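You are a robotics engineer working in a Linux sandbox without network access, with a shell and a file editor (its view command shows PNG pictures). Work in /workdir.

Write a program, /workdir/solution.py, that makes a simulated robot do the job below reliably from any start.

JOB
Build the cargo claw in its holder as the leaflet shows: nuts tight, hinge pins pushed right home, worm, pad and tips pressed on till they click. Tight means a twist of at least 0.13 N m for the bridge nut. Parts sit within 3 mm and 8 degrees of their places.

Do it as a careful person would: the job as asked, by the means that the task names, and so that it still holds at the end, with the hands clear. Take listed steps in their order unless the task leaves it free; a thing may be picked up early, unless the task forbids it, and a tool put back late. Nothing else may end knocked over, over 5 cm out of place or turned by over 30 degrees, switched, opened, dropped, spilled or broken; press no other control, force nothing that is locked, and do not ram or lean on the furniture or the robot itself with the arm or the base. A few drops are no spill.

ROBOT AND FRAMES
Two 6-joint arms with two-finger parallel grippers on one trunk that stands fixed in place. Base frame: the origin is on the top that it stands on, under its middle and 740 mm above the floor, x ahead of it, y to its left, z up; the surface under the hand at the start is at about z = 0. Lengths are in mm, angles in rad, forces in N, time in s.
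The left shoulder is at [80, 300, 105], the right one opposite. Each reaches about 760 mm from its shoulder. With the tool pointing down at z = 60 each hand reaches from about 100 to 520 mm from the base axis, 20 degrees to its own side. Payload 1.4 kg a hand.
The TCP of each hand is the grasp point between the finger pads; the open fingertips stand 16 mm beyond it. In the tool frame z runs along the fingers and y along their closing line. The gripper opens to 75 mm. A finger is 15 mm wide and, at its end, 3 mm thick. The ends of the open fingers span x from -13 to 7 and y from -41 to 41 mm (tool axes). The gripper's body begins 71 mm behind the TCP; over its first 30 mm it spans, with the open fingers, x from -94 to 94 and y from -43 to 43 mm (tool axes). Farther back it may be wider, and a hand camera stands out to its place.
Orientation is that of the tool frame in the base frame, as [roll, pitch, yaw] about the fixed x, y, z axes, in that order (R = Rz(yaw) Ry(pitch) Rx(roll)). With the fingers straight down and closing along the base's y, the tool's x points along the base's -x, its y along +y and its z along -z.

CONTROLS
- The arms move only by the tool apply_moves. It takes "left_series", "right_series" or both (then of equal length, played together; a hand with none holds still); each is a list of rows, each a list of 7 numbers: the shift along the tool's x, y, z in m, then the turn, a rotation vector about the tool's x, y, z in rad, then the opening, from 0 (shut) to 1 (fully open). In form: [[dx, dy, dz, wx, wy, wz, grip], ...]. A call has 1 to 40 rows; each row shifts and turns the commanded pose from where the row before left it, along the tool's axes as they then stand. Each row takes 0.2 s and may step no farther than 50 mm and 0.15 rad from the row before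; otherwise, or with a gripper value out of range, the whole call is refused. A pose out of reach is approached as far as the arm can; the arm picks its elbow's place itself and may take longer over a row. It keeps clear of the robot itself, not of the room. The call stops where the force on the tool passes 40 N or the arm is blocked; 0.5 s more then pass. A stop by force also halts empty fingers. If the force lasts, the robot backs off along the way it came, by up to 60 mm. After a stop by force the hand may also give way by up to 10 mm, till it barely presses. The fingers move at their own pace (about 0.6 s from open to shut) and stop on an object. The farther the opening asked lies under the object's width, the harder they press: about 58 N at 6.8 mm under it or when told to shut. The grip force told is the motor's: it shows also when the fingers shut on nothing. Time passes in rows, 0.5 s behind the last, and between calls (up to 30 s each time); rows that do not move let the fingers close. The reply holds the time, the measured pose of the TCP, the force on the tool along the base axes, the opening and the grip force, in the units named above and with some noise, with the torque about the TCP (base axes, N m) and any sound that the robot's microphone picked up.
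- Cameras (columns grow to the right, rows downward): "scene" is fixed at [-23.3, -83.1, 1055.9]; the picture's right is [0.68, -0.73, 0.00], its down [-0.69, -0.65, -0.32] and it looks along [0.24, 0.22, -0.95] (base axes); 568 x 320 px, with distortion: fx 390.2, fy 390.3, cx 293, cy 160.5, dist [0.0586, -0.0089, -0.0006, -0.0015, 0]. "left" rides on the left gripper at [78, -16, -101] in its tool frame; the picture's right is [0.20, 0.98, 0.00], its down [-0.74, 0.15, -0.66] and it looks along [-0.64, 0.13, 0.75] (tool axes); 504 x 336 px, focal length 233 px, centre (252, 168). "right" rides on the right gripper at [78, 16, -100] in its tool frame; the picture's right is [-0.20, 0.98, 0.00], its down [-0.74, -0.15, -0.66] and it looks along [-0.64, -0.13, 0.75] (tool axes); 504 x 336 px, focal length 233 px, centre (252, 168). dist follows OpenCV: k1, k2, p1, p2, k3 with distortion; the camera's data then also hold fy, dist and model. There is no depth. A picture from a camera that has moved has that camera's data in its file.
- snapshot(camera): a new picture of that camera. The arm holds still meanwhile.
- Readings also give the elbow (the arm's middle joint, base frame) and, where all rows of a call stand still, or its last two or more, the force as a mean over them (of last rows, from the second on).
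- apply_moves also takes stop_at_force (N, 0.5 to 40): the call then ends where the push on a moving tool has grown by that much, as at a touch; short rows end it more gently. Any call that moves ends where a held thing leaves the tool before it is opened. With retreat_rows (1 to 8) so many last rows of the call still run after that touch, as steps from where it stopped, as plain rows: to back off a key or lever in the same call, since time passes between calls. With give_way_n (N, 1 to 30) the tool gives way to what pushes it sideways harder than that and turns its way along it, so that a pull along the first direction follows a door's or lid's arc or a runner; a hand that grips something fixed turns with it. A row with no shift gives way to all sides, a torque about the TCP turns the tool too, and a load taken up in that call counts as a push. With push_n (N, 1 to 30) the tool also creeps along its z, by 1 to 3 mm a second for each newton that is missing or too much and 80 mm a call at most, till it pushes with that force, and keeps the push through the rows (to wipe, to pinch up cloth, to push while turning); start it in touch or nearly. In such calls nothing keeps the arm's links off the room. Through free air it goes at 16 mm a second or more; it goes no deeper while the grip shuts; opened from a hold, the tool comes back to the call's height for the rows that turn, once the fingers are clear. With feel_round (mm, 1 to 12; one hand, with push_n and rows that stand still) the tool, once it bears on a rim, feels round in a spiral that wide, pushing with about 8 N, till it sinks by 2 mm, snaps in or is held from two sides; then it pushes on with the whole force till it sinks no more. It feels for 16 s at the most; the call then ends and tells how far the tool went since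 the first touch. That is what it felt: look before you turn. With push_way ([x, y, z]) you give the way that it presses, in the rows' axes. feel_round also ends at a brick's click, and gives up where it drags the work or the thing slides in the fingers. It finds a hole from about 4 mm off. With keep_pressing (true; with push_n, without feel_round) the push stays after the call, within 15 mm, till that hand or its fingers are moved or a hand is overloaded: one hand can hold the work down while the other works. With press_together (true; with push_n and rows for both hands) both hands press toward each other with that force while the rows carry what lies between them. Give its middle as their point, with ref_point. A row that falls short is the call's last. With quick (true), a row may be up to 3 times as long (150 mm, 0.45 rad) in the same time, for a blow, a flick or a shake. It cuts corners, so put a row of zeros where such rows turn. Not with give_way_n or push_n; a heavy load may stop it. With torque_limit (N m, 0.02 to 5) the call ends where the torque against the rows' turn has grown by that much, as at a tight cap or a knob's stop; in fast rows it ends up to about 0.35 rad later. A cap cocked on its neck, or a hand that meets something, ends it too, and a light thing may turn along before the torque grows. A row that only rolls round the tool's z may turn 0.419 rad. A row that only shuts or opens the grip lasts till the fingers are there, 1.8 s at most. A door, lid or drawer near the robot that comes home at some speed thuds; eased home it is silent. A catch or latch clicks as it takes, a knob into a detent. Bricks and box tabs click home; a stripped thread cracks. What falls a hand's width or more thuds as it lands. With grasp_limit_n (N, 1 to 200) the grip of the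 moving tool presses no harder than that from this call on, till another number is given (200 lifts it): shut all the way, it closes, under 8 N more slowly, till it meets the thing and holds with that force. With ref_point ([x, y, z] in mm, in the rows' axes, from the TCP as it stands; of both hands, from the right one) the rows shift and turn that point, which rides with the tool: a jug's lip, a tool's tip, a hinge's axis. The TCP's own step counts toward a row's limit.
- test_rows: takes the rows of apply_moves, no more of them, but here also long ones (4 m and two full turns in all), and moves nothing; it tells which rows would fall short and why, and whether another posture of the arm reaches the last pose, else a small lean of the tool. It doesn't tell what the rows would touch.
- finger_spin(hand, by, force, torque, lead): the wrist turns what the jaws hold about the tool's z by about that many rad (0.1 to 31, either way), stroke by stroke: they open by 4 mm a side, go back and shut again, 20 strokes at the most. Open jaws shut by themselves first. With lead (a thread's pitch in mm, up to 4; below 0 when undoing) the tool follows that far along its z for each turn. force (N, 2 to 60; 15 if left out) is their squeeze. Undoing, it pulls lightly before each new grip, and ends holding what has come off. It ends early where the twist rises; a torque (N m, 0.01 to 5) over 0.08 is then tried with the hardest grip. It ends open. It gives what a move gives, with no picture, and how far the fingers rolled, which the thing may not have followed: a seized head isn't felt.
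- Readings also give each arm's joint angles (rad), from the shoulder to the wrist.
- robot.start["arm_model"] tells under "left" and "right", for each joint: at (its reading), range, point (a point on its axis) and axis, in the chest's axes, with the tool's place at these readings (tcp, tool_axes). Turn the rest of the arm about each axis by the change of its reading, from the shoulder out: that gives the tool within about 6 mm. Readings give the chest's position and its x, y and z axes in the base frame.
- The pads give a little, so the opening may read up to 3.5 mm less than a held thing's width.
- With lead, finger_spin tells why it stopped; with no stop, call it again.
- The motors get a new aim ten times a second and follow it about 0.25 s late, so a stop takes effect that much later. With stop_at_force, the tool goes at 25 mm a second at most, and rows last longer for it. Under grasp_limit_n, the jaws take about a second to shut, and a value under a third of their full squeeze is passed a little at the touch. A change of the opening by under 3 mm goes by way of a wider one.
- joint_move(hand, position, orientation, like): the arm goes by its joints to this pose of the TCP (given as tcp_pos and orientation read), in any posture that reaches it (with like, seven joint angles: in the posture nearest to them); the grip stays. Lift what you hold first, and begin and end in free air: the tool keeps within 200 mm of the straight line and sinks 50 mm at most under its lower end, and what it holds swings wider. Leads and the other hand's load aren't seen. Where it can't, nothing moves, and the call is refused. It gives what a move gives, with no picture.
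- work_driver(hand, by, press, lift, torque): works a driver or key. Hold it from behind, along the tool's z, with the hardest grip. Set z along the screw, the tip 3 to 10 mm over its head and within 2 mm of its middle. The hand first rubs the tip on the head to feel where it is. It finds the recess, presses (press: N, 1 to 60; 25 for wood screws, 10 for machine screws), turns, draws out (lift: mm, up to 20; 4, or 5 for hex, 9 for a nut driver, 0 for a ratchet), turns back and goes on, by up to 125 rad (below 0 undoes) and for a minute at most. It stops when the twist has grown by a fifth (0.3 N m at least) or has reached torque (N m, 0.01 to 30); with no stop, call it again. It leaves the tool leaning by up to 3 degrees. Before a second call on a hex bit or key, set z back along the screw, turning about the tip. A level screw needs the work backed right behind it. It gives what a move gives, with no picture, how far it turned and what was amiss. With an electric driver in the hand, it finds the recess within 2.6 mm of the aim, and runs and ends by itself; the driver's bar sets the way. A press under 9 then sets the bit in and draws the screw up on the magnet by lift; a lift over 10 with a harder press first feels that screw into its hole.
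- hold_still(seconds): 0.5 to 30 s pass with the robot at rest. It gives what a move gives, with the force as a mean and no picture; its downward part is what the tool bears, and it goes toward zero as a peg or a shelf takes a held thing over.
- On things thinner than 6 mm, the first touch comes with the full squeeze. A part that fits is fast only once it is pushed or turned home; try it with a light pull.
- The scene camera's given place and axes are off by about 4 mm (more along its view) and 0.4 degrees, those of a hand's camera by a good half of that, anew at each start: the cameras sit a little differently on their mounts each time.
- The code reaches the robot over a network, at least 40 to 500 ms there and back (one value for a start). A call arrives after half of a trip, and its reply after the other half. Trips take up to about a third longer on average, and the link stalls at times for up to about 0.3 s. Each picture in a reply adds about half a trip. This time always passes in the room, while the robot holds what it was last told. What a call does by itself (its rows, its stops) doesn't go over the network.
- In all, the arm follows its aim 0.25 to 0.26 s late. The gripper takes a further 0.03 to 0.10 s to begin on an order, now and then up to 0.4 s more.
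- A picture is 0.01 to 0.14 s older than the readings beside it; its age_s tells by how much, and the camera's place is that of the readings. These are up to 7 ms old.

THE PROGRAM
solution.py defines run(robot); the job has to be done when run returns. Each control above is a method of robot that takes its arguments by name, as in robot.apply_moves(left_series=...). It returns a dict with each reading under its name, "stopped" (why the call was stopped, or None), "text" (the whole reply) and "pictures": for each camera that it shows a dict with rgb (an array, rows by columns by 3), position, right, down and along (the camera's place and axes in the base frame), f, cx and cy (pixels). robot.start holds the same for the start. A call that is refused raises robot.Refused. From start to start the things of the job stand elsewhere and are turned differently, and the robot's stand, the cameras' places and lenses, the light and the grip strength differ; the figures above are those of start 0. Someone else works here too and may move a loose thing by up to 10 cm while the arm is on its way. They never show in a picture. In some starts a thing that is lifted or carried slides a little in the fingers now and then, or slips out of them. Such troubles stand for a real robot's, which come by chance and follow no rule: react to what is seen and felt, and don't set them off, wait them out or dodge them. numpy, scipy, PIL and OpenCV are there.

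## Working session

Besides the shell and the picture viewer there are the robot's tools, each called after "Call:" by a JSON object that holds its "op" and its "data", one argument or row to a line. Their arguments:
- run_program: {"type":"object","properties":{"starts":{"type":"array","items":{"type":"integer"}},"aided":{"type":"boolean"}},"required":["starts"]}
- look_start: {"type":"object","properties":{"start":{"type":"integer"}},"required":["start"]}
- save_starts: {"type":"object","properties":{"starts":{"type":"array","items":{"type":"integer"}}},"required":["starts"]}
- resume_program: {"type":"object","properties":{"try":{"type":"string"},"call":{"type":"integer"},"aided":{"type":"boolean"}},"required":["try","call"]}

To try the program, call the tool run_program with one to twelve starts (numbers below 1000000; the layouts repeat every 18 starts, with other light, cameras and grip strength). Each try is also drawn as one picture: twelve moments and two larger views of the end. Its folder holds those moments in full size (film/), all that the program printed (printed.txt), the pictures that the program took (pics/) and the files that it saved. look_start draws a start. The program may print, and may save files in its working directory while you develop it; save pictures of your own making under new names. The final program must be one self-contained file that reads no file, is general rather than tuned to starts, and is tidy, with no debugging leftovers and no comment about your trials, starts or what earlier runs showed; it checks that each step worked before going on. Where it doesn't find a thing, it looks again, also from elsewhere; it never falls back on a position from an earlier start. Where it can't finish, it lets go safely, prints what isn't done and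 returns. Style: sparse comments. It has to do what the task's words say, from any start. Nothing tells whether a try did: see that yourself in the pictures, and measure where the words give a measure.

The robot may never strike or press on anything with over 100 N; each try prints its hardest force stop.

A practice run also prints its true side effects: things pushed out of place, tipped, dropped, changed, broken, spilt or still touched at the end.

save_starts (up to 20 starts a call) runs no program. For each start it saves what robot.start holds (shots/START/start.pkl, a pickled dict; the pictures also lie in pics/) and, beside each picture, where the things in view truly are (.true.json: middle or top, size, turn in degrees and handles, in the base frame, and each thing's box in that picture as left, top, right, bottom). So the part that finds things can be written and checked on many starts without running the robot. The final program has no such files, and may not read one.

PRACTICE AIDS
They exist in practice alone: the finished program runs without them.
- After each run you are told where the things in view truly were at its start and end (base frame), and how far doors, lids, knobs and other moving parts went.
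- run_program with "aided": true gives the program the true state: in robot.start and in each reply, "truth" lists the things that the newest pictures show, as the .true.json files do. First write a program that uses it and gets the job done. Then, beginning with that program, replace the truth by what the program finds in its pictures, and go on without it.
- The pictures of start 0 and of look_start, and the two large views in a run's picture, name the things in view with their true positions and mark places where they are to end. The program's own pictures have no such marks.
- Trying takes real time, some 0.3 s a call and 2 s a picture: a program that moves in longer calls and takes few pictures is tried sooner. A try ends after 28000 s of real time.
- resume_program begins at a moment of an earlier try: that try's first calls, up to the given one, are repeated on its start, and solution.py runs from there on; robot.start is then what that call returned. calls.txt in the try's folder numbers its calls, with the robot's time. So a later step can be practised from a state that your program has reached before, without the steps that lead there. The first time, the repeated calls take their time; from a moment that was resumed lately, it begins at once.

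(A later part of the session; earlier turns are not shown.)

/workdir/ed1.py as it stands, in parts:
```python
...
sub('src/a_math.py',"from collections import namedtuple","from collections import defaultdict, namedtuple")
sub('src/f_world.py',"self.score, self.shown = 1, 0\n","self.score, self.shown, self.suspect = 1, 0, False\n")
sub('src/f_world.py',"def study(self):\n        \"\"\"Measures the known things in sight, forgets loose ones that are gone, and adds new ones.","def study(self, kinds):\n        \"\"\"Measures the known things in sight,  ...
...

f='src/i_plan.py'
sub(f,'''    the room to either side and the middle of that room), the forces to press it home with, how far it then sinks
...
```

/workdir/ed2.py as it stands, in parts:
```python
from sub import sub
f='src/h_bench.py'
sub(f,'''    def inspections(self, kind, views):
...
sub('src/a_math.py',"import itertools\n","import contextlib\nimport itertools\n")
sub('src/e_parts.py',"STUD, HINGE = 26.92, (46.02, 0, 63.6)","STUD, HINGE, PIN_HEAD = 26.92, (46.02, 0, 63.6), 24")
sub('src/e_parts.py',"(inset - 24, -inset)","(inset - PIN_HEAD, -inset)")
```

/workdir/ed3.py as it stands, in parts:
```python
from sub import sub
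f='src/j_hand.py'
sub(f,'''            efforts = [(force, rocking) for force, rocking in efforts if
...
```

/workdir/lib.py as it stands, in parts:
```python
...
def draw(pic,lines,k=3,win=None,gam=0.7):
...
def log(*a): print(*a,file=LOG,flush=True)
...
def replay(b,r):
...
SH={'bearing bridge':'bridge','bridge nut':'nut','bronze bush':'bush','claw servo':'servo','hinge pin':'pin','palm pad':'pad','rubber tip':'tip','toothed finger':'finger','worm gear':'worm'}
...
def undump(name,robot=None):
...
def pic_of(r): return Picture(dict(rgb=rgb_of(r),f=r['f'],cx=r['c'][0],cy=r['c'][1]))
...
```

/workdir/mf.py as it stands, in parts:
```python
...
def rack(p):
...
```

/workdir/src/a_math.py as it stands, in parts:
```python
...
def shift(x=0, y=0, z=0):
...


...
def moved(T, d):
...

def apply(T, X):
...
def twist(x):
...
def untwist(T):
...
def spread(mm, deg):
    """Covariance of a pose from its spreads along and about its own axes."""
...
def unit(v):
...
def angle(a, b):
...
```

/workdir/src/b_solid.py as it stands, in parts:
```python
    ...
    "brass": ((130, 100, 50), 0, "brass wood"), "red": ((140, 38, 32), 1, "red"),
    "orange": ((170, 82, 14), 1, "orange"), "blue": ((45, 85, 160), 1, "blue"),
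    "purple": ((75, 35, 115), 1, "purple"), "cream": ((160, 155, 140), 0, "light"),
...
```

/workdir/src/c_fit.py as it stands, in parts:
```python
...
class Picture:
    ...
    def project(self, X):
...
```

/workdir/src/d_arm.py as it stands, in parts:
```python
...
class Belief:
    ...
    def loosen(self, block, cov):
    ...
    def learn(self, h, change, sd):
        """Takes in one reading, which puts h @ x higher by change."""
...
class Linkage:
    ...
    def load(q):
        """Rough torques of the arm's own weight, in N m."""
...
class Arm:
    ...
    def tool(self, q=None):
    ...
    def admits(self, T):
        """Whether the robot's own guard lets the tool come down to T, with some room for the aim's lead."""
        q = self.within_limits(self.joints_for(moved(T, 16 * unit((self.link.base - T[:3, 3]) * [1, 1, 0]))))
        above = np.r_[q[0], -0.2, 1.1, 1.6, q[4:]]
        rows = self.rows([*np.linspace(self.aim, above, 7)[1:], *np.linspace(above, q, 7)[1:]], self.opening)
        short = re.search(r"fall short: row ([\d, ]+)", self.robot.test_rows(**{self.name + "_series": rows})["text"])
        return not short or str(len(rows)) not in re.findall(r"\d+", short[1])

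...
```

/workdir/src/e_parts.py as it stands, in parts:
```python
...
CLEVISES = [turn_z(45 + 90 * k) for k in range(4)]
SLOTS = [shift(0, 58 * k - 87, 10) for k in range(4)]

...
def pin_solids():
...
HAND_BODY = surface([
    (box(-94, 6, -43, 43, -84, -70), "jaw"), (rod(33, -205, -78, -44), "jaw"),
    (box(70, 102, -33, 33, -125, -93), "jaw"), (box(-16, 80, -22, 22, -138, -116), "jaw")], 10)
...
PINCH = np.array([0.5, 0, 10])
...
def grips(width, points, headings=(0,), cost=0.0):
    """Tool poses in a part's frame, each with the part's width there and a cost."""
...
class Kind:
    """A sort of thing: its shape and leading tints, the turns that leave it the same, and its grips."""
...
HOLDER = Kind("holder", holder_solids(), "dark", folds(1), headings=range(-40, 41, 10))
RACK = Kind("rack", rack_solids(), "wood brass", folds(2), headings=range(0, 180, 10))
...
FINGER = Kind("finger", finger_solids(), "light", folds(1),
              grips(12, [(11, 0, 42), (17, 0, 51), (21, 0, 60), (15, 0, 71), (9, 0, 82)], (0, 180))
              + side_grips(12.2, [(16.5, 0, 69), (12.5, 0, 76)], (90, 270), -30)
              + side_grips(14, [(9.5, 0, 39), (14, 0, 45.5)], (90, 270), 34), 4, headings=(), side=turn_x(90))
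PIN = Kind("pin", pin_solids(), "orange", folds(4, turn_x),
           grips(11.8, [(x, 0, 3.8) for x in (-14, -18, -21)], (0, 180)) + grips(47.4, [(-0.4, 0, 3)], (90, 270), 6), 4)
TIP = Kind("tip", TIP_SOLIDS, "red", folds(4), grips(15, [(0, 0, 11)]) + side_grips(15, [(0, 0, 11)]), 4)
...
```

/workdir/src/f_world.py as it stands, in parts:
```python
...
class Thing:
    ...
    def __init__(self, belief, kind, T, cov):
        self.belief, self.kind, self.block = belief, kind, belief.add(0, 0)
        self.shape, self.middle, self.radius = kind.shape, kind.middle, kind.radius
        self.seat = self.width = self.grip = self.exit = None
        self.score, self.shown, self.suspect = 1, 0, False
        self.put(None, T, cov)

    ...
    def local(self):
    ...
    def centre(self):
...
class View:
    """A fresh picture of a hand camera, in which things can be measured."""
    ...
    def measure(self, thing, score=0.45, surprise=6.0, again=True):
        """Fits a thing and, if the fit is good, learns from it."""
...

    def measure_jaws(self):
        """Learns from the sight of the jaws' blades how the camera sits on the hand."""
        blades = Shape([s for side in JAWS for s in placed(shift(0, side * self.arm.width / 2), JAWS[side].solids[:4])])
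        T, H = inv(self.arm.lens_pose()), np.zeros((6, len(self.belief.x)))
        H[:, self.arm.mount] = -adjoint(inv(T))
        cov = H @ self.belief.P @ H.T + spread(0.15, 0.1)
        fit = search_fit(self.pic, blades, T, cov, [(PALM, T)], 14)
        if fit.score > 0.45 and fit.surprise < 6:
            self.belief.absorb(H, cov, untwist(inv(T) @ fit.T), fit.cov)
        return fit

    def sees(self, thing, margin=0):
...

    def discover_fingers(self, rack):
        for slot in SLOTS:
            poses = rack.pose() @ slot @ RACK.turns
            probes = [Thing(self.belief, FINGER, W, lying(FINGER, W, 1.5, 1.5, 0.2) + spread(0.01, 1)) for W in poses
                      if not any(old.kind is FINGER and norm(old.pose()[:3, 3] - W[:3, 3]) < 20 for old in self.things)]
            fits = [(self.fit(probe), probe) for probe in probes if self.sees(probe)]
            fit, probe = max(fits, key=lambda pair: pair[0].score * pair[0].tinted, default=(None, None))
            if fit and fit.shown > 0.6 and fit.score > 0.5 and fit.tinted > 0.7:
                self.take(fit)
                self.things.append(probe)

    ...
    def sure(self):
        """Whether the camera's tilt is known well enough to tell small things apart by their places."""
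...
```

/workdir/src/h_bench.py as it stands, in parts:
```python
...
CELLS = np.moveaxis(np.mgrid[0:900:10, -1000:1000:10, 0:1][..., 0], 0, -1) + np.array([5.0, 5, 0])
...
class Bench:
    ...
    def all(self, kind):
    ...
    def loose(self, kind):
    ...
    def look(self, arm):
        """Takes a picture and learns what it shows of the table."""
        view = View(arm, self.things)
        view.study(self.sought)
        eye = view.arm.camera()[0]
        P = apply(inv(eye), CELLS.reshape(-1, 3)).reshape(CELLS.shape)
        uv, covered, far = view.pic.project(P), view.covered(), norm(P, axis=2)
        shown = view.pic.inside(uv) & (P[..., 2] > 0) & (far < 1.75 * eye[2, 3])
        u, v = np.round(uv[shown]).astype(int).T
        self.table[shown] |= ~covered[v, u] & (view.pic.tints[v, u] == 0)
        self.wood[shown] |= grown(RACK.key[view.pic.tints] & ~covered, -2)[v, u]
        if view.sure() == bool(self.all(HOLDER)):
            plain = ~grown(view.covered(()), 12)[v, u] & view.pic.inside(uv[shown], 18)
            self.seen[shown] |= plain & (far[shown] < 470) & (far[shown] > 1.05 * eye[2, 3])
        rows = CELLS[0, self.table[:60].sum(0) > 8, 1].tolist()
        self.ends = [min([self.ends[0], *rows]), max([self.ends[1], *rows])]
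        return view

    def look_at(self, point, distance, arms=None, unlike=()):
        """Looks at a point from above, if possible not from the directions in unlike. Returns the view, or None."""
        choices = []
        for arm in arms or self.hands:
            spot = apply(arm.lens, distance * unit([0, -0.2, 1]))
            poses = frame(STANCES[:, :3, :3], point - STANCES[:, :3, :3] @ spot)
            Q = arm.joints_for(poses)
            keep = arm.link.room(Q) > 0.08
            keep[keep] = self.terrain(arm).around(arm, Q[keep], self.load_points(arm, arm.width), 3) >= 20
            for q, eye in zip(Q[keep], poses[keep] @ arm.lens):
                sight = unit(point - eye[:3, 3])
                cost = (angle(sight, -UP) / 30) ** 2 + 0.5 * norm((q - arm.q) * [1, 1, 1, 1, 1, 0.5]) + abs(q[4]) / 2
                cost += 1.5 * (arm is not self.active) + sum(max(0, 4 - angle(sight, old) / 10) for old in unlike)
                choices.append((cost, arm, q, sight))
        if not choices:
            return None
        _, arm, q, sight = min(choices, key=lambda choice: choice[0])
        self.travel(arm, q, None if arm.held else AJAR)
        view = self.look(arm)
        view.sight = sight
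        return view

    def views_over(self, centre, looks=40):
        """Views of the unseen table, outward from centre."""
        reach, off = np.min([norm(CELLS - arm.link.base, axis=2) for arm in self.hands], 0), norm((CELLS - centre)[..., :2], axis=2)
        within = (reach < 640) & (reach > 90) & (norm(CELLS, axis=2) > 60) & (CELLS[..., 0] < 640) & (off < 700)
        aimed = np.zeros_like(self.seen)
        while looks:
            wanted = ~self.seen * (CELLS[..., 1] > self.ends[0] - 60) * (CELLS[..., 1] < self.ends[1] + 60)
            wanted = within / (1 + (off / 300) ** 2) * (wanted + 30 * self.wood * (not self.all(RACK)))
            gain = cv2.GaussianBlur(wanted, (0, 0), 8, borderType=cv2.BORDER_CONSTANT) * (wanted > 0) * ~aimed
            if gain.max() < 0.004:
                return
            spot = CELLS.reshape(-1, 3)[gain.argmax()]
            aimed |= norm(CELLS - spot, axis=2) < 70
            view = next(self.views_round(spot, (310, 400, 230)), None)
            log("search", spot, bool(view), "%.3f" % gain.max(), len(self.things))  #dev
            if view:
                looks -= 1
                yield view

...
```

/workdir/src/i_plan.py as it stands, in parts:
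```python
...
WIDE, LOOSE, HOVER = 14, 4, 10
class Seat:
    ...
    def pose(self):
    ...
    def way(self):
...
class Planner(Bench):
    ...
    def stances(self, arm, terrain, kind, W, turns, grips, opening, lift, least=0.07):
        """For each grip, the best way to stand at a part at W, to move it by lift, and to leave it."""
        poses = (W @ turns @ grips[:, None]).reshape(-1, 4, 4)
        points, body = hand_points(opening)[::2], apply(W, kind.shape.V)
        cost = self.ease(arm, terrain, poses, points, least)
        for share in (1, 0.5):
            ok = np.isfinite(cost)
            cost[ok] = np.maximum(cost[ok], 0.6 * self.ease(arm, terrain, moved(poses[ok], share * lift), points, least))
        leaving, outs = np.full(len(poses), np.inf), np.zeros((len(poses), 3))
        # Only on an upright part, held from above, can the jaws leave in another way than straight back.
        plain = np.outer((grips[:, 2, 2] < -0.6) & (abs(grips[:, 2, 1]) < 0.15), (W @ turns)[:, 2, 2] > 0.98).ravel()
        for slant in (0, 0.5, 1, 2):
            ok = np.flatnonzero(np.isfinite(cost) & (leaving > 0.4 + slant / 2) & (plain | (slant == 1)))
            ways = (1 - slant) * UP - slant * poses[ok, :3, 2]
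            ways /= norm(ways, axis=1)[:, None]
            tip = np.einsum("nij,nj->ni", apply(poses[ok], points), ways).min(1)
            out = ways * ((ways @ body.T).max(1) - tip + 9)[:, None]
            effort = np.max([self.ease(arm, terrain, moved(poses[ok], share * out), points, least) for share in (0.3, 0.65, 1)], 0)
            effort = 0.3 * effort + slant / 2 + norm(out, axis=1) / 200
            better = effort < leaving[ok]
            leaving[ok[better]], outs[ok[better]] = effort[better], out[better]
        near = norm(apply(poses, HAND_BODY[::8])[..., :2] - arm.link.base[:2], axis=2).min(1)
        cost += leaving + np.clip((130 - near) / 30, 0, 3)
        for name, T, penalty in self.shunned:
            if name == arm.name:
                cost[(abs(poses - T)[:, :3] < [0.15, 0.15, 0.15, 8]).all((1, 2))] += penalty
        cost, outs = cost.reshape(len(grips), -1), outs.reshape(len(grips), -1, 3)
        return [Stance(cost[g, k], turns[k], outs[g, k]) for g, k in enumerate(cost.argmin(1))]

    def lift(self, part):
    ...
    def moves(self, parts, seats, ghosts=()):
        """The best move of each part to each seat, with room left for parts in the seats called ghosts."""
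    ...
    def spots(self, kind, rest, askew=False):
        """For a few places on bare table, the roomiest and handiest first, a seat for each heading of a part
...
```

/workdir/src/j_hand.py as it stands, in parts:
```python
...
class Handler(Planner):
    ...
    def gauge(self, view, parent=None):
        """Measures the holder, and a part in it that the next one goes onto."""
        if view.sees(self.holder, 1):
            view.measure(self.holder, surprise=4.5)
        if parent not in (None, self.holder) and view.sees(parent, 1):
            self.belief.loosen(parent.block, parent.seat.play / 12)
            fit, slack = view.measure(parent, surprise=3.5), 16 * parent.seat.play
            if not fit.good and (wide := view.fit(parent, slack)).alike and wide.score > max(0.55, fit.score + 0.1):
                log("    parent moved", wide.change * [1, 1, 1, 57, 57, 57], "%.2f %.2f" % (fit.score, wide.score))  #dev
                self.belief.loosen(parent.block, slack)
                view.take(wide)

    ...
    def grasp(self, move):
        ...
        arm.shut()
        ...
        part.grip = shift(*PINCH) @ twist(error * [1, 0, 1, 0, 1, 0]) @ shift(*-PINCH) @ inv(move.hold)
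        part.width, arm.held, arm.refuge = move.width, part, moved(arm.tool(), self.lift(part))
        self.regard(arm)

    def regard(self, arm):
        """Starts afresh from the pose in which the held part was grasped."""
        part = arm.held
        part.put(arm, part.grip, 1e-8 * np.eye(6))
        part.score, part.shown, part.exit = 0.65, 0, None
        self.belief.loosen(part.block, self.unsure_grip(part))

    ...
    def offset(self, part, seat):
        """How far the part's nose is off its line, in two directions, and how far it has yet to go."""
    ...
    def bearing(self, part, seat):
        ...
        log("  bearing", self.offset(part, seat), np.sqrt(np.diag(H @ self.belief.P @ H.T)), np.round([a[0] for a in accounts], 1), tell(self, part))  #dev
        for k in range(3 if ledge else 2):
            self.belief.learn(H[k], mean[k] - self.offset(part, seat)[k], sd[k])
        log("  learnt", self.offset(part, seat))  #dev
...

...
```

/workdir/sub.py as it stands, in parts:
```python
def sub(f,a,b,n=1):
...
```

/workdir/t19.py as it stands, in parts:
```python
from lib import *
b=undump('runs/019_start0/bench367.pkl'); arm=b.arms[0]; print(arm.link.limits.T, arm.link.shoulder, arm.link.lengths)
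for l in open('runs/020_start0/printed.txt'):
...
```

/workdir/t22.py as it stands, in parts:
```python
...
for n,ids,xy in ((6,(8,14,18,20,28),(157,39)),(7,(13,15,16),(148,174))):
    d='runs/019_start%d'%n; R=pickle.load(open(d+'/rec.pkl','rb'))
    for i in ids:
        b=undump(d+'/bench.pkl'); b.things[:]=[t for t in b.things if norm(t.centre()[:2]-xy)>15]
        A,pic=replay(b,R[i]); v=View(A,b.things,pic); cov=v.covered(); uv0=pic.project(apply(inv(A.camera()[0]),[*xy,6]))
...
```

View /workdir/v/a.png

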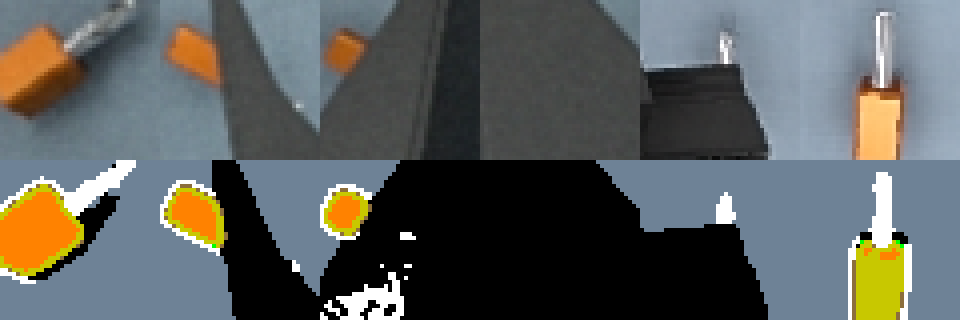

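```bash
cd /workdir; python - <<'E'
from sub import sub
# A
sub('src/j_hand.py',"""        if view.sees(self.holder, 1):
            view.measure(self.holder, surprise=4.5)
""","""        if view.sees(self.holder, 1):
            view.take_bearings(self.holder)
""")
sub('src/f_world.py',"""    def measure_jaws(self):""",'''    def take_bearings(self, thing):
        """Measures a fixed thing. Where that is not as expected, the arm has given way."""
        fit = self.measure(thing, surprise=3.5)
        if fit.alike and not fit.good:
            self.belief.loosen(self.arm.drift, np.diag((2.5 * self.arm.DRIFT) ** 2))
            self.belief.loosen(self.arm.flex, np.diag(self.arm.FLEX ** 2))
            self.measure(thing, 0.48, 5)

    def measure_jaws(self):''')
# B
sub('src/j_hand.py',"""        for k in range(3 if ledge else 2):
            self.belief.learn(H[k], mean[k] - self.offset(part, seat)[k], sd[k])""","""        for k in [0, 1] * (ledge is not seat.ledges[0]) + [2] * bool(ledge):
            self.belief.learn(H[k], mean[k] - self.offset(part, seat)[k], sd[k])""")
# C
sub('src/j_hand.py',"""        part = arm.held
        return self.stances(arm, terrain, part.kind, seat.pose(), seat.turns, inv(part.local())[None], part.width + LOOSE - 2,
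                            -seat.way() * (seat.entry + HOVER), 0.02)[0]
""",'''        """The stance at a seat for the held part; a grip that is only a little off the planned one may count as that."""
        part, hold = arm.held, inv(arm.held.local())
        off = untwist(inv(hold) @ part.hold)
        holds = np.array([hold, hold @ twist(off / max(1, norm(off[:3]) / 3, norm(off[3:]) / 0.06))])
        exact, near = self.stances(arm, terrain, part.kind, seat.pose(), seat.turns, holds, part.width + LOOSE - 2,
                                   -seat.way() * (seat.entry + HOVER), 0.02)
        return exact if np.isfinite(exact.cost) else near
''')
sub('src/j_hand.py',"""        part.width, arm.held, arm.refuge = move.width, part, moved(arm.tool(), self.lift(part))
""","""        part.width, part.hold = move.width, move.hold
        arm.held, arm.refuge = part, moved(arm.tool(), self.lift(part))
""")
sub('src/f_world.py',"self.seat = self.width = self.grip = self.exit = None","self.seat = self.width = self.hold = self.grip = self.exit = None")
# D
sub('src/e_parts.py',"""           grips(11.8, [(x, 0, 3.8) for x in (-14, -18, -21)], (0, 180)) + grips(47.4, [(-0.4, 0, 3)], (90, 270), 6), 4)""",
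"""           grips(11.8, [(x, 0, 3.8) for x in (-14, -18, -21)], (0, 180)) + grips(11.8, [(-2.5, 0, 3.8)], (0, 180), 3)
           + grips(47.4, [(-0.4, 0, 3)], (90, 270), 6), 4)""")
sub('src/i_plan.py',"""        near = norm(apply(poses, HAND_BODY[::8])[..., :2] - arm.link.base[:2], axis=2).min(1)
        cost += leaving + np.clip((130 - near) / 30, 0, 3)
""","""        # The robot keeps the hand away from the arm's own shoulder, which is wider than the foot below it.
        X = apply(poses, HAND_BODY[::3])
        near = (norm(X[..., :2] - arm.link.base[:2], axis=2) + np.clip(90 - X[..., 2], 0, 25)).min(1)
        cost += leaving + np.interp(near, [88, 100, 110, 130], [12, 4, 0.7, 0], left=np.inf)
""")
sub('src/d_arm.py',"moved(T, 16 * unit((self.link.base - T[:3, 3]) * [1, 1, 0]))","moved(T, 8 * unit((self.link.base - T[:3, 3]) * [1, 1, 0]))")
# E
sub('src/h_bench.py',"if view.sure() == bool(self.all(HOLDER)):","if view.sure() or not self.all(HOLDER):")
sub('src/h_bench.py',"unit([0, -0.2, 1])","unit([0, -0.32, 1])")
sub('src/h_bench.py',"""        aimed = np.zeros_like(self.seen)
""","""        prior = within / (1 + (off / 300) ** 2) * np.where(abs(CELLS[..., 0] - 270) < 190, 1, 0.2)
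        aimed = np.zeros_like(self.seen)
""")
sub('src/h_bench.py',"wanted = within / (1 + (off / 300) ** 2) * (wanted + 30 * self.wood * (not self.all(RACK)))","wanted = prior * (wanted + 30 * self.wood * (not self.all(RACK)))")
sub('src/h_bench.py',"aimed |= norm(CELLS - spot, axis=2) < 70","aimed |= norm(CELLS - spot, axis=2) < 60")
sub('src/h_bench.py',"if gain.max() < 0.004:","if gain.max() < 0.002:")
sub('src/b_solid.py','"orange": ((170, 82, 14), 1, "orange")','"orange": ((170, 82, 14), 1, "orange brass")')
sub('src/e_parts.py','PIN = Kind("pin", pin_solids(), "orange",','PIN = Kind("pin", pin_solids(), "orange brass",')
sub('src/f_world.py',"""    def discover_fingers(self, rack):
        for slot in SLOTS:""",'''    def count_slots(self, rack):
        """A rack that was partly hidden is easily mistaken by one slot; moves it along if it then fits better."""
        origin, ratings = rack.origin, {}
        for step in (0, -SLOT_STEP, SLOT_STEP):
            rack.origin = origin @ shift(0, step)
            fit = self.fit(rack, spread([0.5, 1, 0.01], 0.1) * bool(step))
            ratings[step] = fit.score * fit.tinted * fit.alike - 0.06 * bool(step)
        log("  slots", np.round(list(ratings.values()), 2))  #dev
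        rack.origin = origin @ shift(0, max(ratings, key=ratings.get))

    def discover_fingers(self, rack):
        if self.sees(rack) and sum(thing.kind is FINGER for thing in self.things) < FINGER.count:
            self.count_slots(rack)
        for slot in SLOTS:''')
sub('src/e_parts.py',"SLOTS = [shift(0, 58 * k - 87, 10) for k in range(4)]","SLOT_STEP = 58\nSLOTS = [shift(0, SLOT_STEP * (k - 1.5), 10) for k in range(4)]")
E
cat > t23.py <<'E'
from lib import *
for n in (2,7,6,0):
    d='runs/019_start%d'%n; R=pickle.load(open(d+'/rec.pkl','rb'))
    for i in range(8,22):
        b=undump(d+'/bench.pkl'); A,pic=replay(b,R[i]); v=View(A,b.things,pic)
        if v.sees(b.rack): print(n,i,end=''); v.count_slots(b.rack)
b=undump('runs/019_start0/bench367.pkl'); part=min(b.loose(PIN),key=lambda p:norm(p.centre()[:2]-[153,364]))
S=next(b.spots(PIN,PIN.upright)); t=time.time(); M=b.moves([part],S); m=min(M.values(),key=lambda m:m.cost); print(m.cost,m.width,apply(m.hold,PINCH),angle(m.hold[:3,2],-UP),time.time()-t)
E
python t23.py; python t22.py
```

```text
2 14  slots [ 0.   -0.06 -0.06]
2 16  slots [ 0.23  0.58 -0.06]
2 17  slots [ 0.28  0.5  -0.06]
2 18  slots [ 0.    0.56 -0.06]
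2 19  slots [0.56 0.71 0.33]
7 8  slots [0.76 0.33 0.35]
7 10  slots [ 0.73 -0.06  0.32]
7 12  slots [ 0.83  0.06 -0.06]
7 15  slots [ 0.77 -0.06  0.44]
7 20  slots [0.78 0.32 0.47]
7 21  slots [ 0.71 -0.06 -0.06]
6 10  slots [0.66 0.19 0.26]
6 12  slots [0.71 0.2  0.31]
6 14  slots [ 0.   -0.06 -0.06]
6 16  slots [ 0.74  0.38 -0.06]
6 18  slots [0.74 0.24 0.17]
6 19  slots [0.76 0.48 0.31]
6 20  slots [ 0.81 -0.06 -0.06]
6 21  slots [0.73 0.5  0.58]
0 9  slots [0.78 0.58 0.36]
0 10  slots [0.77 0.43 0.36]
0 11  slots [0.72 0.57 0.3 ]
0 12  slots [0.72 0.27 0.36]
0 13  slots [0.72 0.38 0.39]
0 14  slots [0.73 0.32 0.48]
0 15  slots [0.78 0.53 0.33]
0 18  slots [0.65 0.35 0.39]
0 20  slots [ 0.78  0.59 -0.06]
0 21  slots [0.76 0.5  0.34]
12.465102888218077 11.8 [-2.5  0.   3.8] 39.99999999999999 1.2235312461853027
6 8 [119.47  12.  ] 1 True
    [0.89 0.98 0.91 1.  ] [np.float64(0.76)]
6 18 [267.58 155.83] 1 True
    [0.97 1.   0.97 0.79] []
6 20 [223.1  184.53] 1 True
    [0.99 1.   0.99 0.41] []
6 28 [294.83 206.37] 0 True
7 15 [365.82 284.73] 0 True
7 16 [366.32 189.4 ] 1 True
    [0.9  1.   0.9  0.71] [np.float64(0.64), np.float64(0.65), np.float64(0.65)]
```

```bash
cd /workdir; cat tr.py; for n in 2 6 9; do ./ov 019_start$n; done
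```

```text
"tr.py run kind [nth]: one line per try"
import re,sys,glob
num=lambda s:[float(x) for x in re.findall(r'-?\d+\.\d*',s)]
fm=lambda v:','.join('%.1f'%x for x in v)
L=open(glob.glob('runs/'+sys.argv[1])[0]+'/log.txt').read()
B=[b for b in L.split('\nMOVE')[1:] if (b.split()[1]==sys.argv[2] or b.split()[0]==sys.argv[2]) and 'aligned' in b]
for blk in B[:1]:
    print(re.sub(r'\s+',' ',blk.split('\n')[0])[:100])
    for t in blk.split('TIGHTEN')[0].split('  aligned')[1:int(sys.argv[3])+1 if len(sys.argv)>3 else 99]:
        ls=t.split('\n'); P=[num(l) for l in ls if l.startswith('  pressed')]; b=[l for l in ls if l.startswith('  bearing')]
        print(' ',fm(num(ls[0])[:3]),'>',' '.join(fm(p[:3]) for p in P),'F',fm(P[-1][3:6]),'|',fm(num(b[0])[:3]) if b else '',re.findall(r'#\d+',t)[:1],re.sub(r'[ \'\]]+',' ',b[0].split('true')[-1]).replace('. ',' ').replace('.0','') if b else '')
=== 2
SURVEY 348.0 right left -795.0 855.0 { finger : 3}
SETBACK 348 no pick
SETBACK 348 no pick
FAILED 348 finger no pick
DROP 376 tip 303 -135 101 
SETBACK 649 not found
SETBACK 891 not found
FOUND 928 tip 0.7 False 302.7 -136.6 79.9 -0.1 0.0 -0.9 -0.8 0.4 0.2 true 305 -133 83 yaw -118.0 z 73.0 93.0 
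MOVE 949 tip right 24.3 303 -137 80 -> 225 -5 8 lean 135
CAPPED
END 948.8 126 cpu 141 rss 267
=== 6
SURVEY 320.0 right left -785.0 725.0 { pin : 3}
DROP 338 tip 304 -185 111 
SETBACK 622 not found
SETBACK 849 not found
CAPPED
END 932.5 139 cpu 129 rss 214
=== 9
SURVEY 73.8 right left -525.0 545.0 {}
DROP 94 finger 370 28 179 
 NOTE left "left hand out of reach approached as far as the arm can: row 19 row 19: the arm would meet the robot s body; shor
SETBACK 146 the arm was stopped on its way
 NOTE left "left hand out of reach approached as far as the arm can: row 6 row 6: the arm would meet the robot s body; short 
SETBACK 226 the arm was stopped on its way
 NOTE left "left hand out of reach approached as far as the arm can: row 7 row 7: the arm would meet the robot s body; short 
SETBACK 310 the arm was stopped on its way
FAILED 310 finger the arm was stopped on its way
DROP 328 pin 167 108 117 
 NOTE left heard: thud 
FOUND 350 pin 0.7 True 165.9 108.5 6.3 0 0 1 0.7 0.6 0 true 164 106 6 yaw -50.0 z 0.0 12.0 
MOVE 360 pin right 1.9 166 108 6 -> 125 -55 6 lean 10
RECOVERED 390 pin
DROP 411 bush 228 -163 46 
FOUND 430 bush 0.8 False 225.8 -171.3 8.7 -0.5 0.8 0 0.0 0.0 -1 true 225 -173 8 yaw -144.0 z -3.0 19.0 
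MOVE 441 bush left 14.9 226 -171 9 -> 125 5 1 lean 45
RECOVERED 472 bush
DROP 499 tip 296 -29 117 
SETBACK 696 not found
CAPPED
END 935.2 149 cpu 173 rss 239
```

```bash
cd /workdir; grep -B3 -A1 "out of reach" runs/019_start9/log.txt | cut -c1-260; grep -n -i "short" runs/019_start9/calls.txt | cut -c1-300 | head -4; sed -n 60,62p runs/019_start9/calls.txt | cut -c1-400; grep -h -B2 "out of reach" runs/019_start1/log.txt runs/018*/log.txt | cut -c1-230 | head -20
```

```text
search [395. 425.   0.] True 0.289 20
  spot [ 58.54 247.77   4.49] True
  travel left [20.0]
    NOTE left ["left hand out of reach, approached as far as the arm can: row 19 (row 19: the arm would meet the robot's body; short by 3.0 mm and 0.017 rad)"]
SETBACK 146 the arm was stopped on its way
--
  travel left [20.0]
  glimpse #44 1 [ 57.3  232.32   5.76]
  travel left [20.0]
    NOTE left ["left hand out of reach, approached as far as the arm can: row 6 (row 6: the arm would meet the robot's body; short by 7.0 mm and 0.105 rad)"]
SETBACK 226 the arm was stopped on its way
--
  travel left [20.0]
  glimpse #61 1 [ 57.11 232.28   5.75]
  travel left [20.0]
    NOTE left ["left hand out of reach, approached as far as the arm can: row 7 (row 7: the arm would meet the robot's body; short by 3.0 mm and 0.07 rad)"]
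SETBACK 310 the arm was stopped on its way
60 86.5 s apply_moves
61 86.5 s snapshot
62 87.8 s apply_moves
MOVE 339 bridge left 3.3 [ 121. -177.    9.] -> [324. 129.  77.] lean 20 [ 0.  -0.   9.8] [ 0.    0.   24.69]
  travel left [5.0, 5.0]
    NOTE left ["left hand out of reach, approached as far as the arm can: row 24 (row 24: the arm would meet the robot's body; short by 6.0 mm and 0.017 rad)", "stopped in row 24 (left hand): the arm was blocked (arm near the robo
--
    crept [-0.67 -1.29  0.51 -1.6   2.19 -0.82]
    #52 bridge:0.77/1.4 
    NOTE right ["right hand out of reach, approached as far as the arm can: row 3 (row 3: the arm would meet the robot's body; short by 3.0 mm and 0.0 rad)"]
```

```bash
cd /workdir; ./lg 019_start2 "^DROP 376" 46 "fallen"; ./lg 019_start6 "^DROP 338" 24 "fallen"; cat > t24.py <<'E'
from lib import *
ims=[]
for n,t0,k in ((2,376,'tip'),(6,338,'tip'),(9,499,'tip')):
    R=pickle.load(open('runs/019_start%d/rec.pkl'%n,'rb')); I=[i for i,r in enumerate(R) if r['clock']>t0][:4]; row=[]
    for i in I:
        r=R[i]; tr=[t for t in r['truth'] if SH.get(t['name'])==k and t['centre'][2]>15]
        print(n,i,tr[0]['centre'] if tr else None); pic=pic_of(r)
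        c=pic.project(apply(inv(r['C']),tr[0]['centre'])) if tr else pic.centre
        row.append(draw(pic,[],2,(c[0]-60,c[1]-50,120,100)))
    ims.append(np.hstack(row))
cv2.imwrite('v/a.png',np.vstack(ims))
E
python t24.py
```

```text
DROP 376 tip 303 -135 101 
 spot 302.1 -152.4 38.6 True
 glimpse #55 1 300.6 -162.2 39 
 glimpse #56 1 300.6 -162.2 39 
 glimpse #57 1 300.6 -162.2 39 
 spot 583.0 -307.6 6.1 True
 glimpse #58 1 570.4 -288.8 7.0 
 glimpse #59 2 576.7 -284.5 -1.4 
 spot 587.9 -351.5 5.5 True
 glimpse #60 1 589.2 -327.9 7.8 
 spot 297.1 -138.1 74.1 True
 glimpse #62 1 303.1 -134.8 24.4 
 glimpse #63 1 303.1 -134.8 24.4 
 glimpse #64 1 303.1 -134.8 24.4 
 spot 343.4 454.9 7.0 True
 glimpse #70 0 343.4 454.9 7.0 
 glimpse #71 0 343.4 454.9 7.0 
 spot 488.2 471.1 7.0 True
 glimpse #72 1 471.7 449.3 7.1 
 glimpse #73 2 477.1 455.2 35.0 
 glimpse #74 3 478.5 455.5 36.9 
 spot 225.7 487.7 4.0 True
 glimpse #78 0 225.7 487.7 4.0 
 glimpse #79 0 225.7 487.7 4.0 
 spot 565.5 -286.2 8.4 True
 spot 599.0 -276.6 8.4 False
 spot 569.1 -328.4 8.1 True
 spot 603.1 -325.3 7.9 True
 spot 613.1 -185.6 6.4 True
 glimpse #83 1 608.0 -194.9 7.7 
 glimpse #84 2 611.2 -192.4 35.7 
 glimpse #85 3 610.0 -198.3 42.1 
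SETBACK 649 not found
 spot 308.1 -155.0 25.3 True
 glimpse #92 0 308.1 -155.0 25.3 
 glimpse #93 1 305.4 -131.6 24.6 
 spot 671.5 -234.6 5.7 False
 spot 688.2 -210.8 5.5 False
 spot 299.5 -83.3 5.9 True
 glimpse #95 0 299.5 -83.3 5.9 
 glimpse #96 0 299.5 -83.3 5.9 
 spot 305.3 -148.4 79.2 True
 glimpse #101 1 298.9 -131.3 24.7 
 glimpse #102 1 298.9 -131.3 24.7 
 glimpse #103 1 298.9 -131.3 24.7 
 spot 478.7 455.3 7.3 True
DROP 338 tip 304 -185 111 
 spot 321.9 -154.7 21.6 True
 glimpse #50 1 320.8 -152.8 22.3 
 spot 556.5 -306.4 6.5 True
 glimpse #51 1 561.6 -294.0 7.7 
 glimpse #52 2 568.9 -296.8 4.0 
 glimpse #53 3 569.1 -293.9 -3.7 
 spot 555.7 -350.8 5.1 True
 glimpse #54 1 559.7 -327.5 7.9 
 glimpse #55 2 567.8 -324.0 6.4 
 glimpse #56 3 562.7 -321.3 3.1 
 spot 624.9 -341.0 5.2 True
 glimpse #57 1 612.3 -361.3 7.5 
 crept -0.1 0.6 0.9 -2.6 -0.6 0.2 
 glimpse #58 1 612.3 -361.3 7.5 
 glimpse #59 2 610.5 -355.2 7.4 
 spot 622.7 -391.8 4.6 True
 glimpse #60 0 622.7 -391.8 4.6 
 glimpse #61 1 617.6 -370.2 7.0 
 glimpse #62 2 619.1 -367.7 10.4 
 spot 330.6 -150.5 23.3 True
 spot 628.2 -315.9 6.5 True
 spot 321.9 -158.5 22.8 True
 spot 326.5 -160.4 28.6 True
2 54 [305.0, -132.0, 83.0]
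2 55 [305.0, -132.0, 83.0]
2 56 [305.0, -132.0, 83.0]
2 57 [305.0, -132.0, 83.0]
6 49 [324.0, -152.0, 24.0]
6 50 [324.0, -152.0, 24.0]
6 51 [324.0, -152.0, 24.0]
6 52 [324.0, -152.0, 24.0]
9 89 [327.0, -10.0, 37.0]
9 90 [327.0, -10.0, 37.0]
9 91 [327.0, -10.0, 37.0]
9 92 None
```

View /workdir/v/a.png

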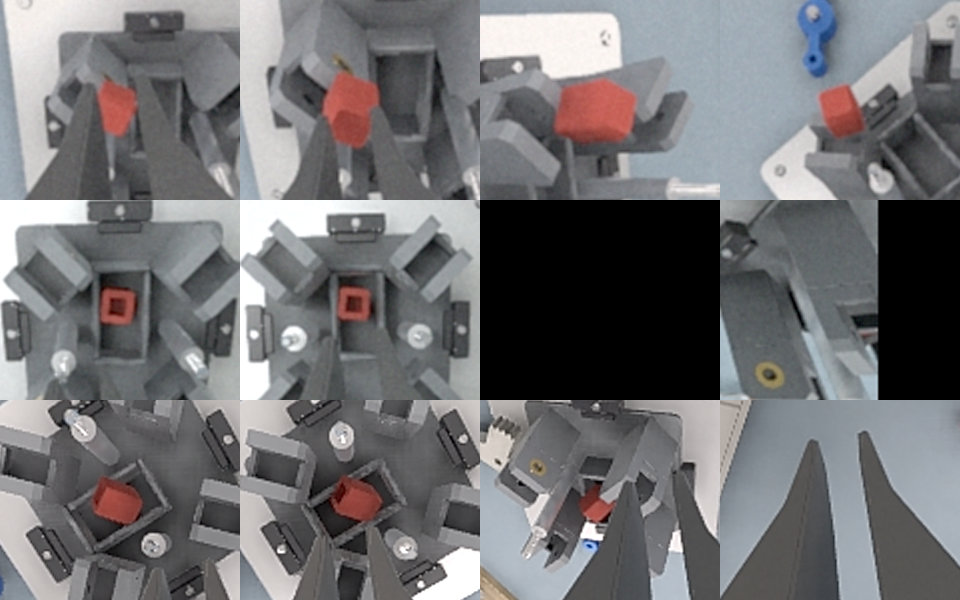

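```bash
cd /workdir; for n in 1 3 4 5 13; do ./ov 019_start$n "heard: thud|SURVEY"; done | cut -c1-110
```

```text
=== 1
 DESYNC
DROP 215 tip 311 -520 92 
FOUND 238 tip 0.8 False 345.3 -463.0 7.4 0.8 -0.5 0 0.0 0.0 1 
SETBACK 238 unreachable
FOUND 262 tip 0.8 False 346.0 -462.0 6.9 0.8 -0.5 0.0 0.5 0.8 0.0 
SETBACK 262 unreachable
FOUND 288 tip 0.8 False 345.1 -463.0 7.3 0.8 -0.5 0 -0.0 -0.0 -1 
SETBACK 288 unreachable
FAILED 288 tip unreachable
DROP 318 finger 194 -260 149 
FOUND 344 finger 0.7 False 258.7 -284.0 6.2 1 -0.0 0 0.0 1 -0.0 true 261 -281 6 yaw 89.0 z 0.0 12.0 
MOVE 344 finger right 36.9 259 -284 6 -> 74 7 7 lean 103
FOUND 405 finger 0.7 False 128.8 6.1 6.8 1 0.0 -0.0 -0.0 1 0.0 true 133 7 6 yaw 91.0 z 0.0 12.0 
MOVE 405 finger right 25.7 129 6 7 -> 286 6 1 lean 52
SETBACK 654 not found
FOUND 692 finger 0.6 False 364.5 36.6 5.0 -0.3 0.9 -0.0 0.9 0.3 0.0 true 366 41 6 yaw 20.0 z 0.0 12.0 
 NOTE right stopped in row 15 right hand : the held thing left the tool; the commanded pose is now the measure
SETBACK 735 the arm was stopped on its way
FOUND 835 finger 0.6 False 418.3 -270.7 10.9 0.7 -0.6 -0.1 -0.6 -0.7 0.1 true 422 -268 10 yaw -129.0 z -6.0 25
SETBACK 835 unreachable
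FAILED 835 finger unreachable
DROP 882 servo 366 -325 113 
CAPPED
END 931.6 151 cpu 217 rss 312
=== 3
SETBACK 129 the pin has to be reached another way
SETBACK 129 no pick
FAILED 129 pin no pick
DROP 165 tip 161 63 47 
FOUND 189 tip 0.8 True 160.9 61.1 10.6 0 0 1 0.7 0.6 0 true 163 61 10 yaw 133.0 z 0.0 20.0 
MOVE 189 tip right 1.7 161 61 11 -> 125 5 1 lean 10
 NOTE right stopped in row 2 right hand : the held thing left the tool; the commanded pose is now the measured
SETBACK 210 the jaws missed the tip
MOVE 213 tip right 1.7 161 61 11 -> 125 5 1 lean 0
SETBACK 222 the tip is not where it was
MOVE 222 tip right 1.4 117 27 11 -> 145 -35 1 lean 15
SETBACK 230 the tip is not where it was
FAILED 230 tip the tip is not where it was
SETBACK 230 no pick
SETBACK 230 no pick
FAILED 230 finger no pick
DROP 265 bush 266 -8 115 
SETBACK 532 no bush was found
FOUND 694 bush 0.5 False 239.0 751.7 24 0.6 0.4 0.6 0.5 0.1 -0.7 
MOVE 694 bush left 14.7 239 752 24 -> 125 25 1 lean 65
SETBACK 704 the bush was lost from sight
MOVE 708 bush left 14.8 239 751 23 -> 125 25 1 lean 55
SETBACK 716 the bush is not where it was
FAILED 716 bush the bush is not where it was
SETBACK 733 the bridge is not where it was
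FOUND 756 bridge 0.8 True 302.0 -157.5 9.6 0 0 1 0.1 -0.9 0 true 303 -157 9 yaw 8.0 z 0.0 18.0 
MOVE 756 bridge right 1.4 302 -157 10 -> 125 25 1 lean 15
FOUND 823 bridge 0.7 False 134.3 26.2 11.7 0.9 -0.2 0.0 0.2 0.9 -0.1 true 136 26 11 yaw -102.0 z -6.0 29.0 
SETBACK 823 unreachable
FOUND 877 bridge 0.8 False 134.6 26.4 11.7 0.9 -0.2 0 -0.2 -0.9 0.1 true 136 26 11 yaw -102.0 z -6.0 29.0 
SETBACK 877 unreachable
FOUND 932 bridge 0.7 False 134.2 26.6 11.8 0.9 -0.2 -0.0 -0.2 -0.9 0.1 true 136 26 11 yaw -102.0 z -6.0 29.0 
SETBACK 932 unreachable
FAILED 932 bridge unreachable
CAPPED
END 932.2 120 cpu 253 rss 240
=== 4
DROP 114 tip 327 -63 97 
FOUND 135 tip 0.8 True 327.1 -62.1 10.6 0 0 1 -0.7 -0.6 0 true 328 -62 10 yaw 40.0 z 0.0 20.0 
MOVE 135 tip right 2.0 327 -62 11 -> 125 -55 1 lean 15
RECOVERED 167 tip
 NOTE right stopped in row 2 right hand : the held thing left the tool; the commanded pose is now the measured
SETBACK 190 the arm was stopped on its way
SETBACK 190 the nut slipped out
FAILED 190 nut the nut slipped out
DROP 216 finger 269 101 168 
FOUND 254 finger 0.7 False 132.1 67.6 6.9 -1 0.0 0.0 -0.0 -1 -0.0 true 133 67 6 yaw -91.0 z 0.0 12.0 
MOVE 254 finger left 33.0 132 68 7 -> 209 -219 7 lean 69
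FOUND 322 finger 0.8 False 185.0 -169.7 7.5 -0.5 0.8 0.0 -0.8 -0.5 0.0 true 186 -169 6 yaw -149.0 z 0.0 12.0 
MOVE 322 finger left 24.8 185 -170 8 -> 126 64 1 lean 52
FOUND 381 finger 0.7 False 134.9 -11.0 5.2 0.6 0.7 0.0 0.7 -0.6 0.0 true 138 -10 6 yaw -40.0 z 0.0 12.0 
SETBACK 381 unreachable
FOUND 428 finger 0.7 False 135.1 -10.3 6.4 0.6 0.7 0.0 0.7 -0.6 0.0 true 138 -10 6 yaw -40.0 z 0.0 12.0 
MOVE 428 finger left 25.1 135 -10 6 -> 285 -176 1 lean 52
RECOVERED 471 finger
DROP 501 pin 195 -41 91 
FOUND 521 pin 0.7 True 193.8 -41.7 6.3 0 0 1 0.9 -0.3 0 true 196 -41 6 yaw -112.0 z 0.0 12.0 
MOVE 521 pin left 1.3 194 -42 6 -> 125 45 6 lean 10
RECOVERED 555 pin
DROP 576 worm 160 10 83 
FOUND 598 worm 0.7 True 158.3 12.4 16.6 0 0 1 0.1 0.9 0 true 161 12 16 yaw -53.0 z 0.0 32.0 
MOVE 598 worm left 1.6 158 12 17 -> 225 -75 1 lean 10
RECOVERED 627 worm
DROP 656 tip 349 66 120 
FOUND 675 tip 0.8 False 318.5 51.8 21.9 -0.6 0.7 0 0 0 1 
SETBACK 675 unreachable
FOUND 710 tip 0.8 False 318.3 51.7 22.1 -0.6 0.7 0.0 0 0 -1 
SETBACK 710 unreachable
FOUND 744 tip 0.8 False 317.9 51.4 22.7 -0.5 0.8 0 -0.0 -0.0 -1 
SETBACK 744 unreachable
FAILED 744 tip unreachable
CRASH S k rng i+n %3==0 
DROP 787 finger 195 200 110 
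CAPPED
END 933.6 127 cpu 266 rss 255
=== 5
DROP 150 finger 168 -53 129 
FOUND 176 finger 0.7 False 207.0 -78.9 27.4 0.7 -0.5 0.3 0.3 -0.2 -0.9 true 207 -79 27 yaw -33.0 z -20.0 73.0 
MOVE 187 finger right 10.1 207 -79 27 -> 204 -194 1 lean 40
RECOVERED 228 finger
DROP 253 pad 321 41 127 
SETBACK 559 no pad was found
SETBACK 868 no pad was found
CAPPED
END 931.4 134 cpu 152 rss 238
=== 13
SETBACK 105 the tip is not where it was
MOVE 105 tip left 1.6 254 -164 11 -> 125 5 1 lean 15
 DESYNC
RECOVERED 144 tip
DROP 167 servo 178 182 77 
FOUND 192 servo 0.7 True 178.7 183.9 22.6 0 0 1 0.9 -0.3 0 true 180 185 22 yaw -108.0 z 0.0 44.0 
MOVE 192 servo left 2.1 179 184 23 -> 125 -105 1 lean 20
RECOVERED 230 servo
DROP 258 finger 366 89 162 
FOUND 339 finger 0.7 False 439.8 119.1 26.9 0.9 -0.1 0.3 0.3 -0.0 -0.9 true 442 119 27 yaw -10.0 z -20.0 73.0 
SETBACK 339 unreachable
FOUND 386 finger 0.7 False 439.6 119.3 26.8 0.9 -0.1 0.3 0.3 -0.0 -0.9 true 442 119 27 yaw -10.0 z -20.0 73.0 
SETBACK 386 unreachable
SETBACK 717 not found
FAILED 717 finger not found
DROP 750 worm 182 13 110 
FOUND 806 worm 0.7 True 180.2 10.9 16.6 0 0 1 0.9 0.3 0 true 183 13 16 yaw 98.0 z 0.0 32.0 
MOVE 806 worm left 1.7 180 11 17 -> 185 -175 1 lean 25
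RECOVERED 852 worm
DROP 877 pin 224 123 51 
FOUND 899 pin 0.8 True 207.3 133.5 6.3 0 0 1 0.0 1 0 true 210 135 6 yaw 66.0 z 0.0 12.0 
MOVE 899 pin left 1.5 207 134 6 -> 185 -15 6 lean 15
CAPPED
END 930.4 123 cpu 200 rss 267
```

```bash
cd /workdir; ./lg 019_start3 "^MOVE 189" 22 "fallen|nudge"; echo; ./lg 019_start4 "^RECOVERED 167" 14 "fallen|nudge"; echo; ./lg 019_start11 "^MOVE 603" 14 "fallen|nudge"; echo;  ./lg 019_start3 "^MOVE 756" 16 "fallen|nudge"; grep -B4 -A3 DESYNC runs/019_start{1,13}/log.txt | cut -d: -f2- | cut -c1-170 | sed 's/.*log.txt-//'
```

```text
MOVE 189 tip right 1.7 161 61 11 -> 125 5 1 lean 10 0 0 11 0 0 24.8 
 #28 tip:0.7/0.4 
 #29 tip:0.7/1.3 
 closing -1.0 0.5 -0.4 0.0 -0.1 -0.1 true 163 61 10 yaw 133.0 z 0.0 20.0 
 NOTE right stopped in row 2 right hand : the held thing left the tool; the commanded pose is now the measured one 
 closed 0.0 45.2 0.2 0.4 -0.4 
SETBACK 210 the jaws missed the tip
MOVE 213 tip right 1.7 161 61 11 -> 125 5 1 lean 0 0 0 11 0 0 24 
SETBACK 222 the tip is not where it was
MOVE 222 tip right 1.4 117 27 11 -> 145 -35 1 lean 15 0 0 11 0 0 25.1 
 #31 tip:0.4/6.7! 
SETBACK 230 the tip is not where it was
FAILED 230 tip the tip is not where it was
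CHECKPOINT 140 230.0 cpu 35
SETBACK 230 no pick
SETBACK 230 no pick
FAILED 230 finger no pick
CHECKPOINT 140 230.0 cpu 41
MOVE 230 bush right for drop
 #32 bush:0.8/0.6 
 #33 bush:0.8/0.8 
 closing 0.6 0.4 1.2 -0.2 0.1 -0.3 true 264 -450 5 yaw -176.0 z 0.0 10.0 

RECOVERED 167 tip 353.0 -50.0 10.0 57.0 0.0 20.0 403.0 -100.0 10.0 -40.0 0.0 20.0 128.0 -55.0 10.0 120.0 0.0 20.0 
CHECKPOINT 111 167.4 cpu 24
MOVE 167 nut right for drop
 #30 nut:0.8/1.9 
 #31 nut:0.8/2.1 
 closing -1.0 0.1 -0.3 -0.4 -0.5 0.8 true 217 -191 7 yaw -65.0 z 0.0 14.0 
 closed 15.6 50.6 -0.8 1 0.4 
 #32 nut:0.7/2.9 1.6 -0.0 10.9 
 NOTE right heard: thud 
 NOTE right stopped in row 2 right hand : the held thing left the tool; the commanded pose is now the measured one 
SETBACK 190 the arm was stopped on its way
SETBACK 190 the nut slipped out
FAILED 190 nut the nut slipped out
CHECKPOINT 128 190.5 cpu 27

MOVE 603 pin left 5.9 145 191 6 -> 125 -55 6 lean 10 -14 0 3.8 0 0 17.7 
 #98 pin:0.6/0.9 
 #99 pin:0.6/1.5 
 closing 0.4 -0.2 -0.0 -0.1 0.1 -0.2 true 145 186 6 yaw -97.0 z 0.0 12.0 
 closed 11.0 56.8 -1.2 1 3.2 
 #100 pin:0.8/1.7 -13.2 -0.0 5.5 
 carry 2.6 -1.3 0.3 1.5 1.1 0.0 0.1 10 20.0 0 0 18.2 
 NOTE left stopped in row 1 left hand : the held thing left the tool; the commanded pose is now the measured one 
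SETBACK 633 the arm was stopped on its way
SETBACK 633 the pin slipped out
 spot 146.8 196.9 6.5 True
 glimpse #102 1 150.7 196.0 7.4 
 glimpse #103 2 149.3 196.0 7.0 
 glimpse #104 3 149.0 196.2 5.5 

MOVE 756 bridge right 1.4 302 -157 10 -> 125 25 1 lean 15 0 0 9.8 0 0 24.3 
 #103 bridge:0.8/0.5 
 #104 bridge:0.7/1.0 
 closing 1.0 0.8 -0.1 -0.0 0.0 0.6 true 303 -157 9 yaw 8.0 z 0.0 18.0 
 closed 21.8 59.1 -1.5 0 4.3 
 #105 bridge:0.7/0.9 3.4 0.0 9.2 
 carry 2.5 1.4 0.2 1.7 0.9 -0.0 -0.1 10 20.0 0 0 24.4 
 #106 bridge:0.7/0.7 holder:0.6/2.9 3.3 0.0 9.2 
 advance 0 67.7 0 -20.1 0 0 -0.9 20.1 -12.5 14.9 1.3 0 
 down -1.6 1.0 16.5 -0.6 -6.1 15.7 
 #107 bridge:0.3/3.4! holder:0.7/2.0 
 released 800 bridge False 0 0 0 0 0 0 true 136 26 11 yaw -102.0 z -6.0 29.0 
 spot 131.3 26.7 7.1 True
 glimpse #109 1 133.1 26.4 5.4 
 glimpse #110 2 130.6 25.5 7.1 
 glimpse #111 3 131.5 25.1 8.3 
0.77/1.1 
0.82/1.2 
      nudge [ 0.   0.  14.3 -8.1  0.   4.2] [-0.2 -2.9  9.3 -8.4  0.1  3.8]
      nudge [ 0.   0.  10.6 -4.   0.   2.9] [  0.2  -2.8  26.2 -14.8  -0.7   1.7]
    DESYNC
      nudge [  0.    0.  -10.3   6.8   0.    2.9] [  1.3   2.4 -13.8   8.1   1.4   2.4]
  closing [ 0.   -0.07 -0.62  0.07  0.13 -0.11] []
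  closed 14.3 54.6 [-1.3  0.6 -0.4]
--
0.81/2.0 
      nudge [  0.    0.  -10.5   0.   -3.9  14.4] [ 0.2  2.  -2.3  1.1 -4.7 17.4]
      nudge [  0.    0.  -10.9   0.    0.   -4.7] [-0.  -0.3  0.4 -0.9  2.3 -2.1]
      nudge [  0.    0.  -10.5   0.   -2.1  -4.7] [  0.3   2.  -34.3   2.9  -1.3  -5.9]
    DESYNC
      nudge [ 0.   0.  20.3  0.   0.   2.5] [-0.2  0.3 28.6  0.4  1.1  3.9]
  closing [-1.98  1.62 -1.74  0.02 -0.62 -0.23] []
  closed 14.2 57.1 [ 0.3 -0.3  0.2]
```

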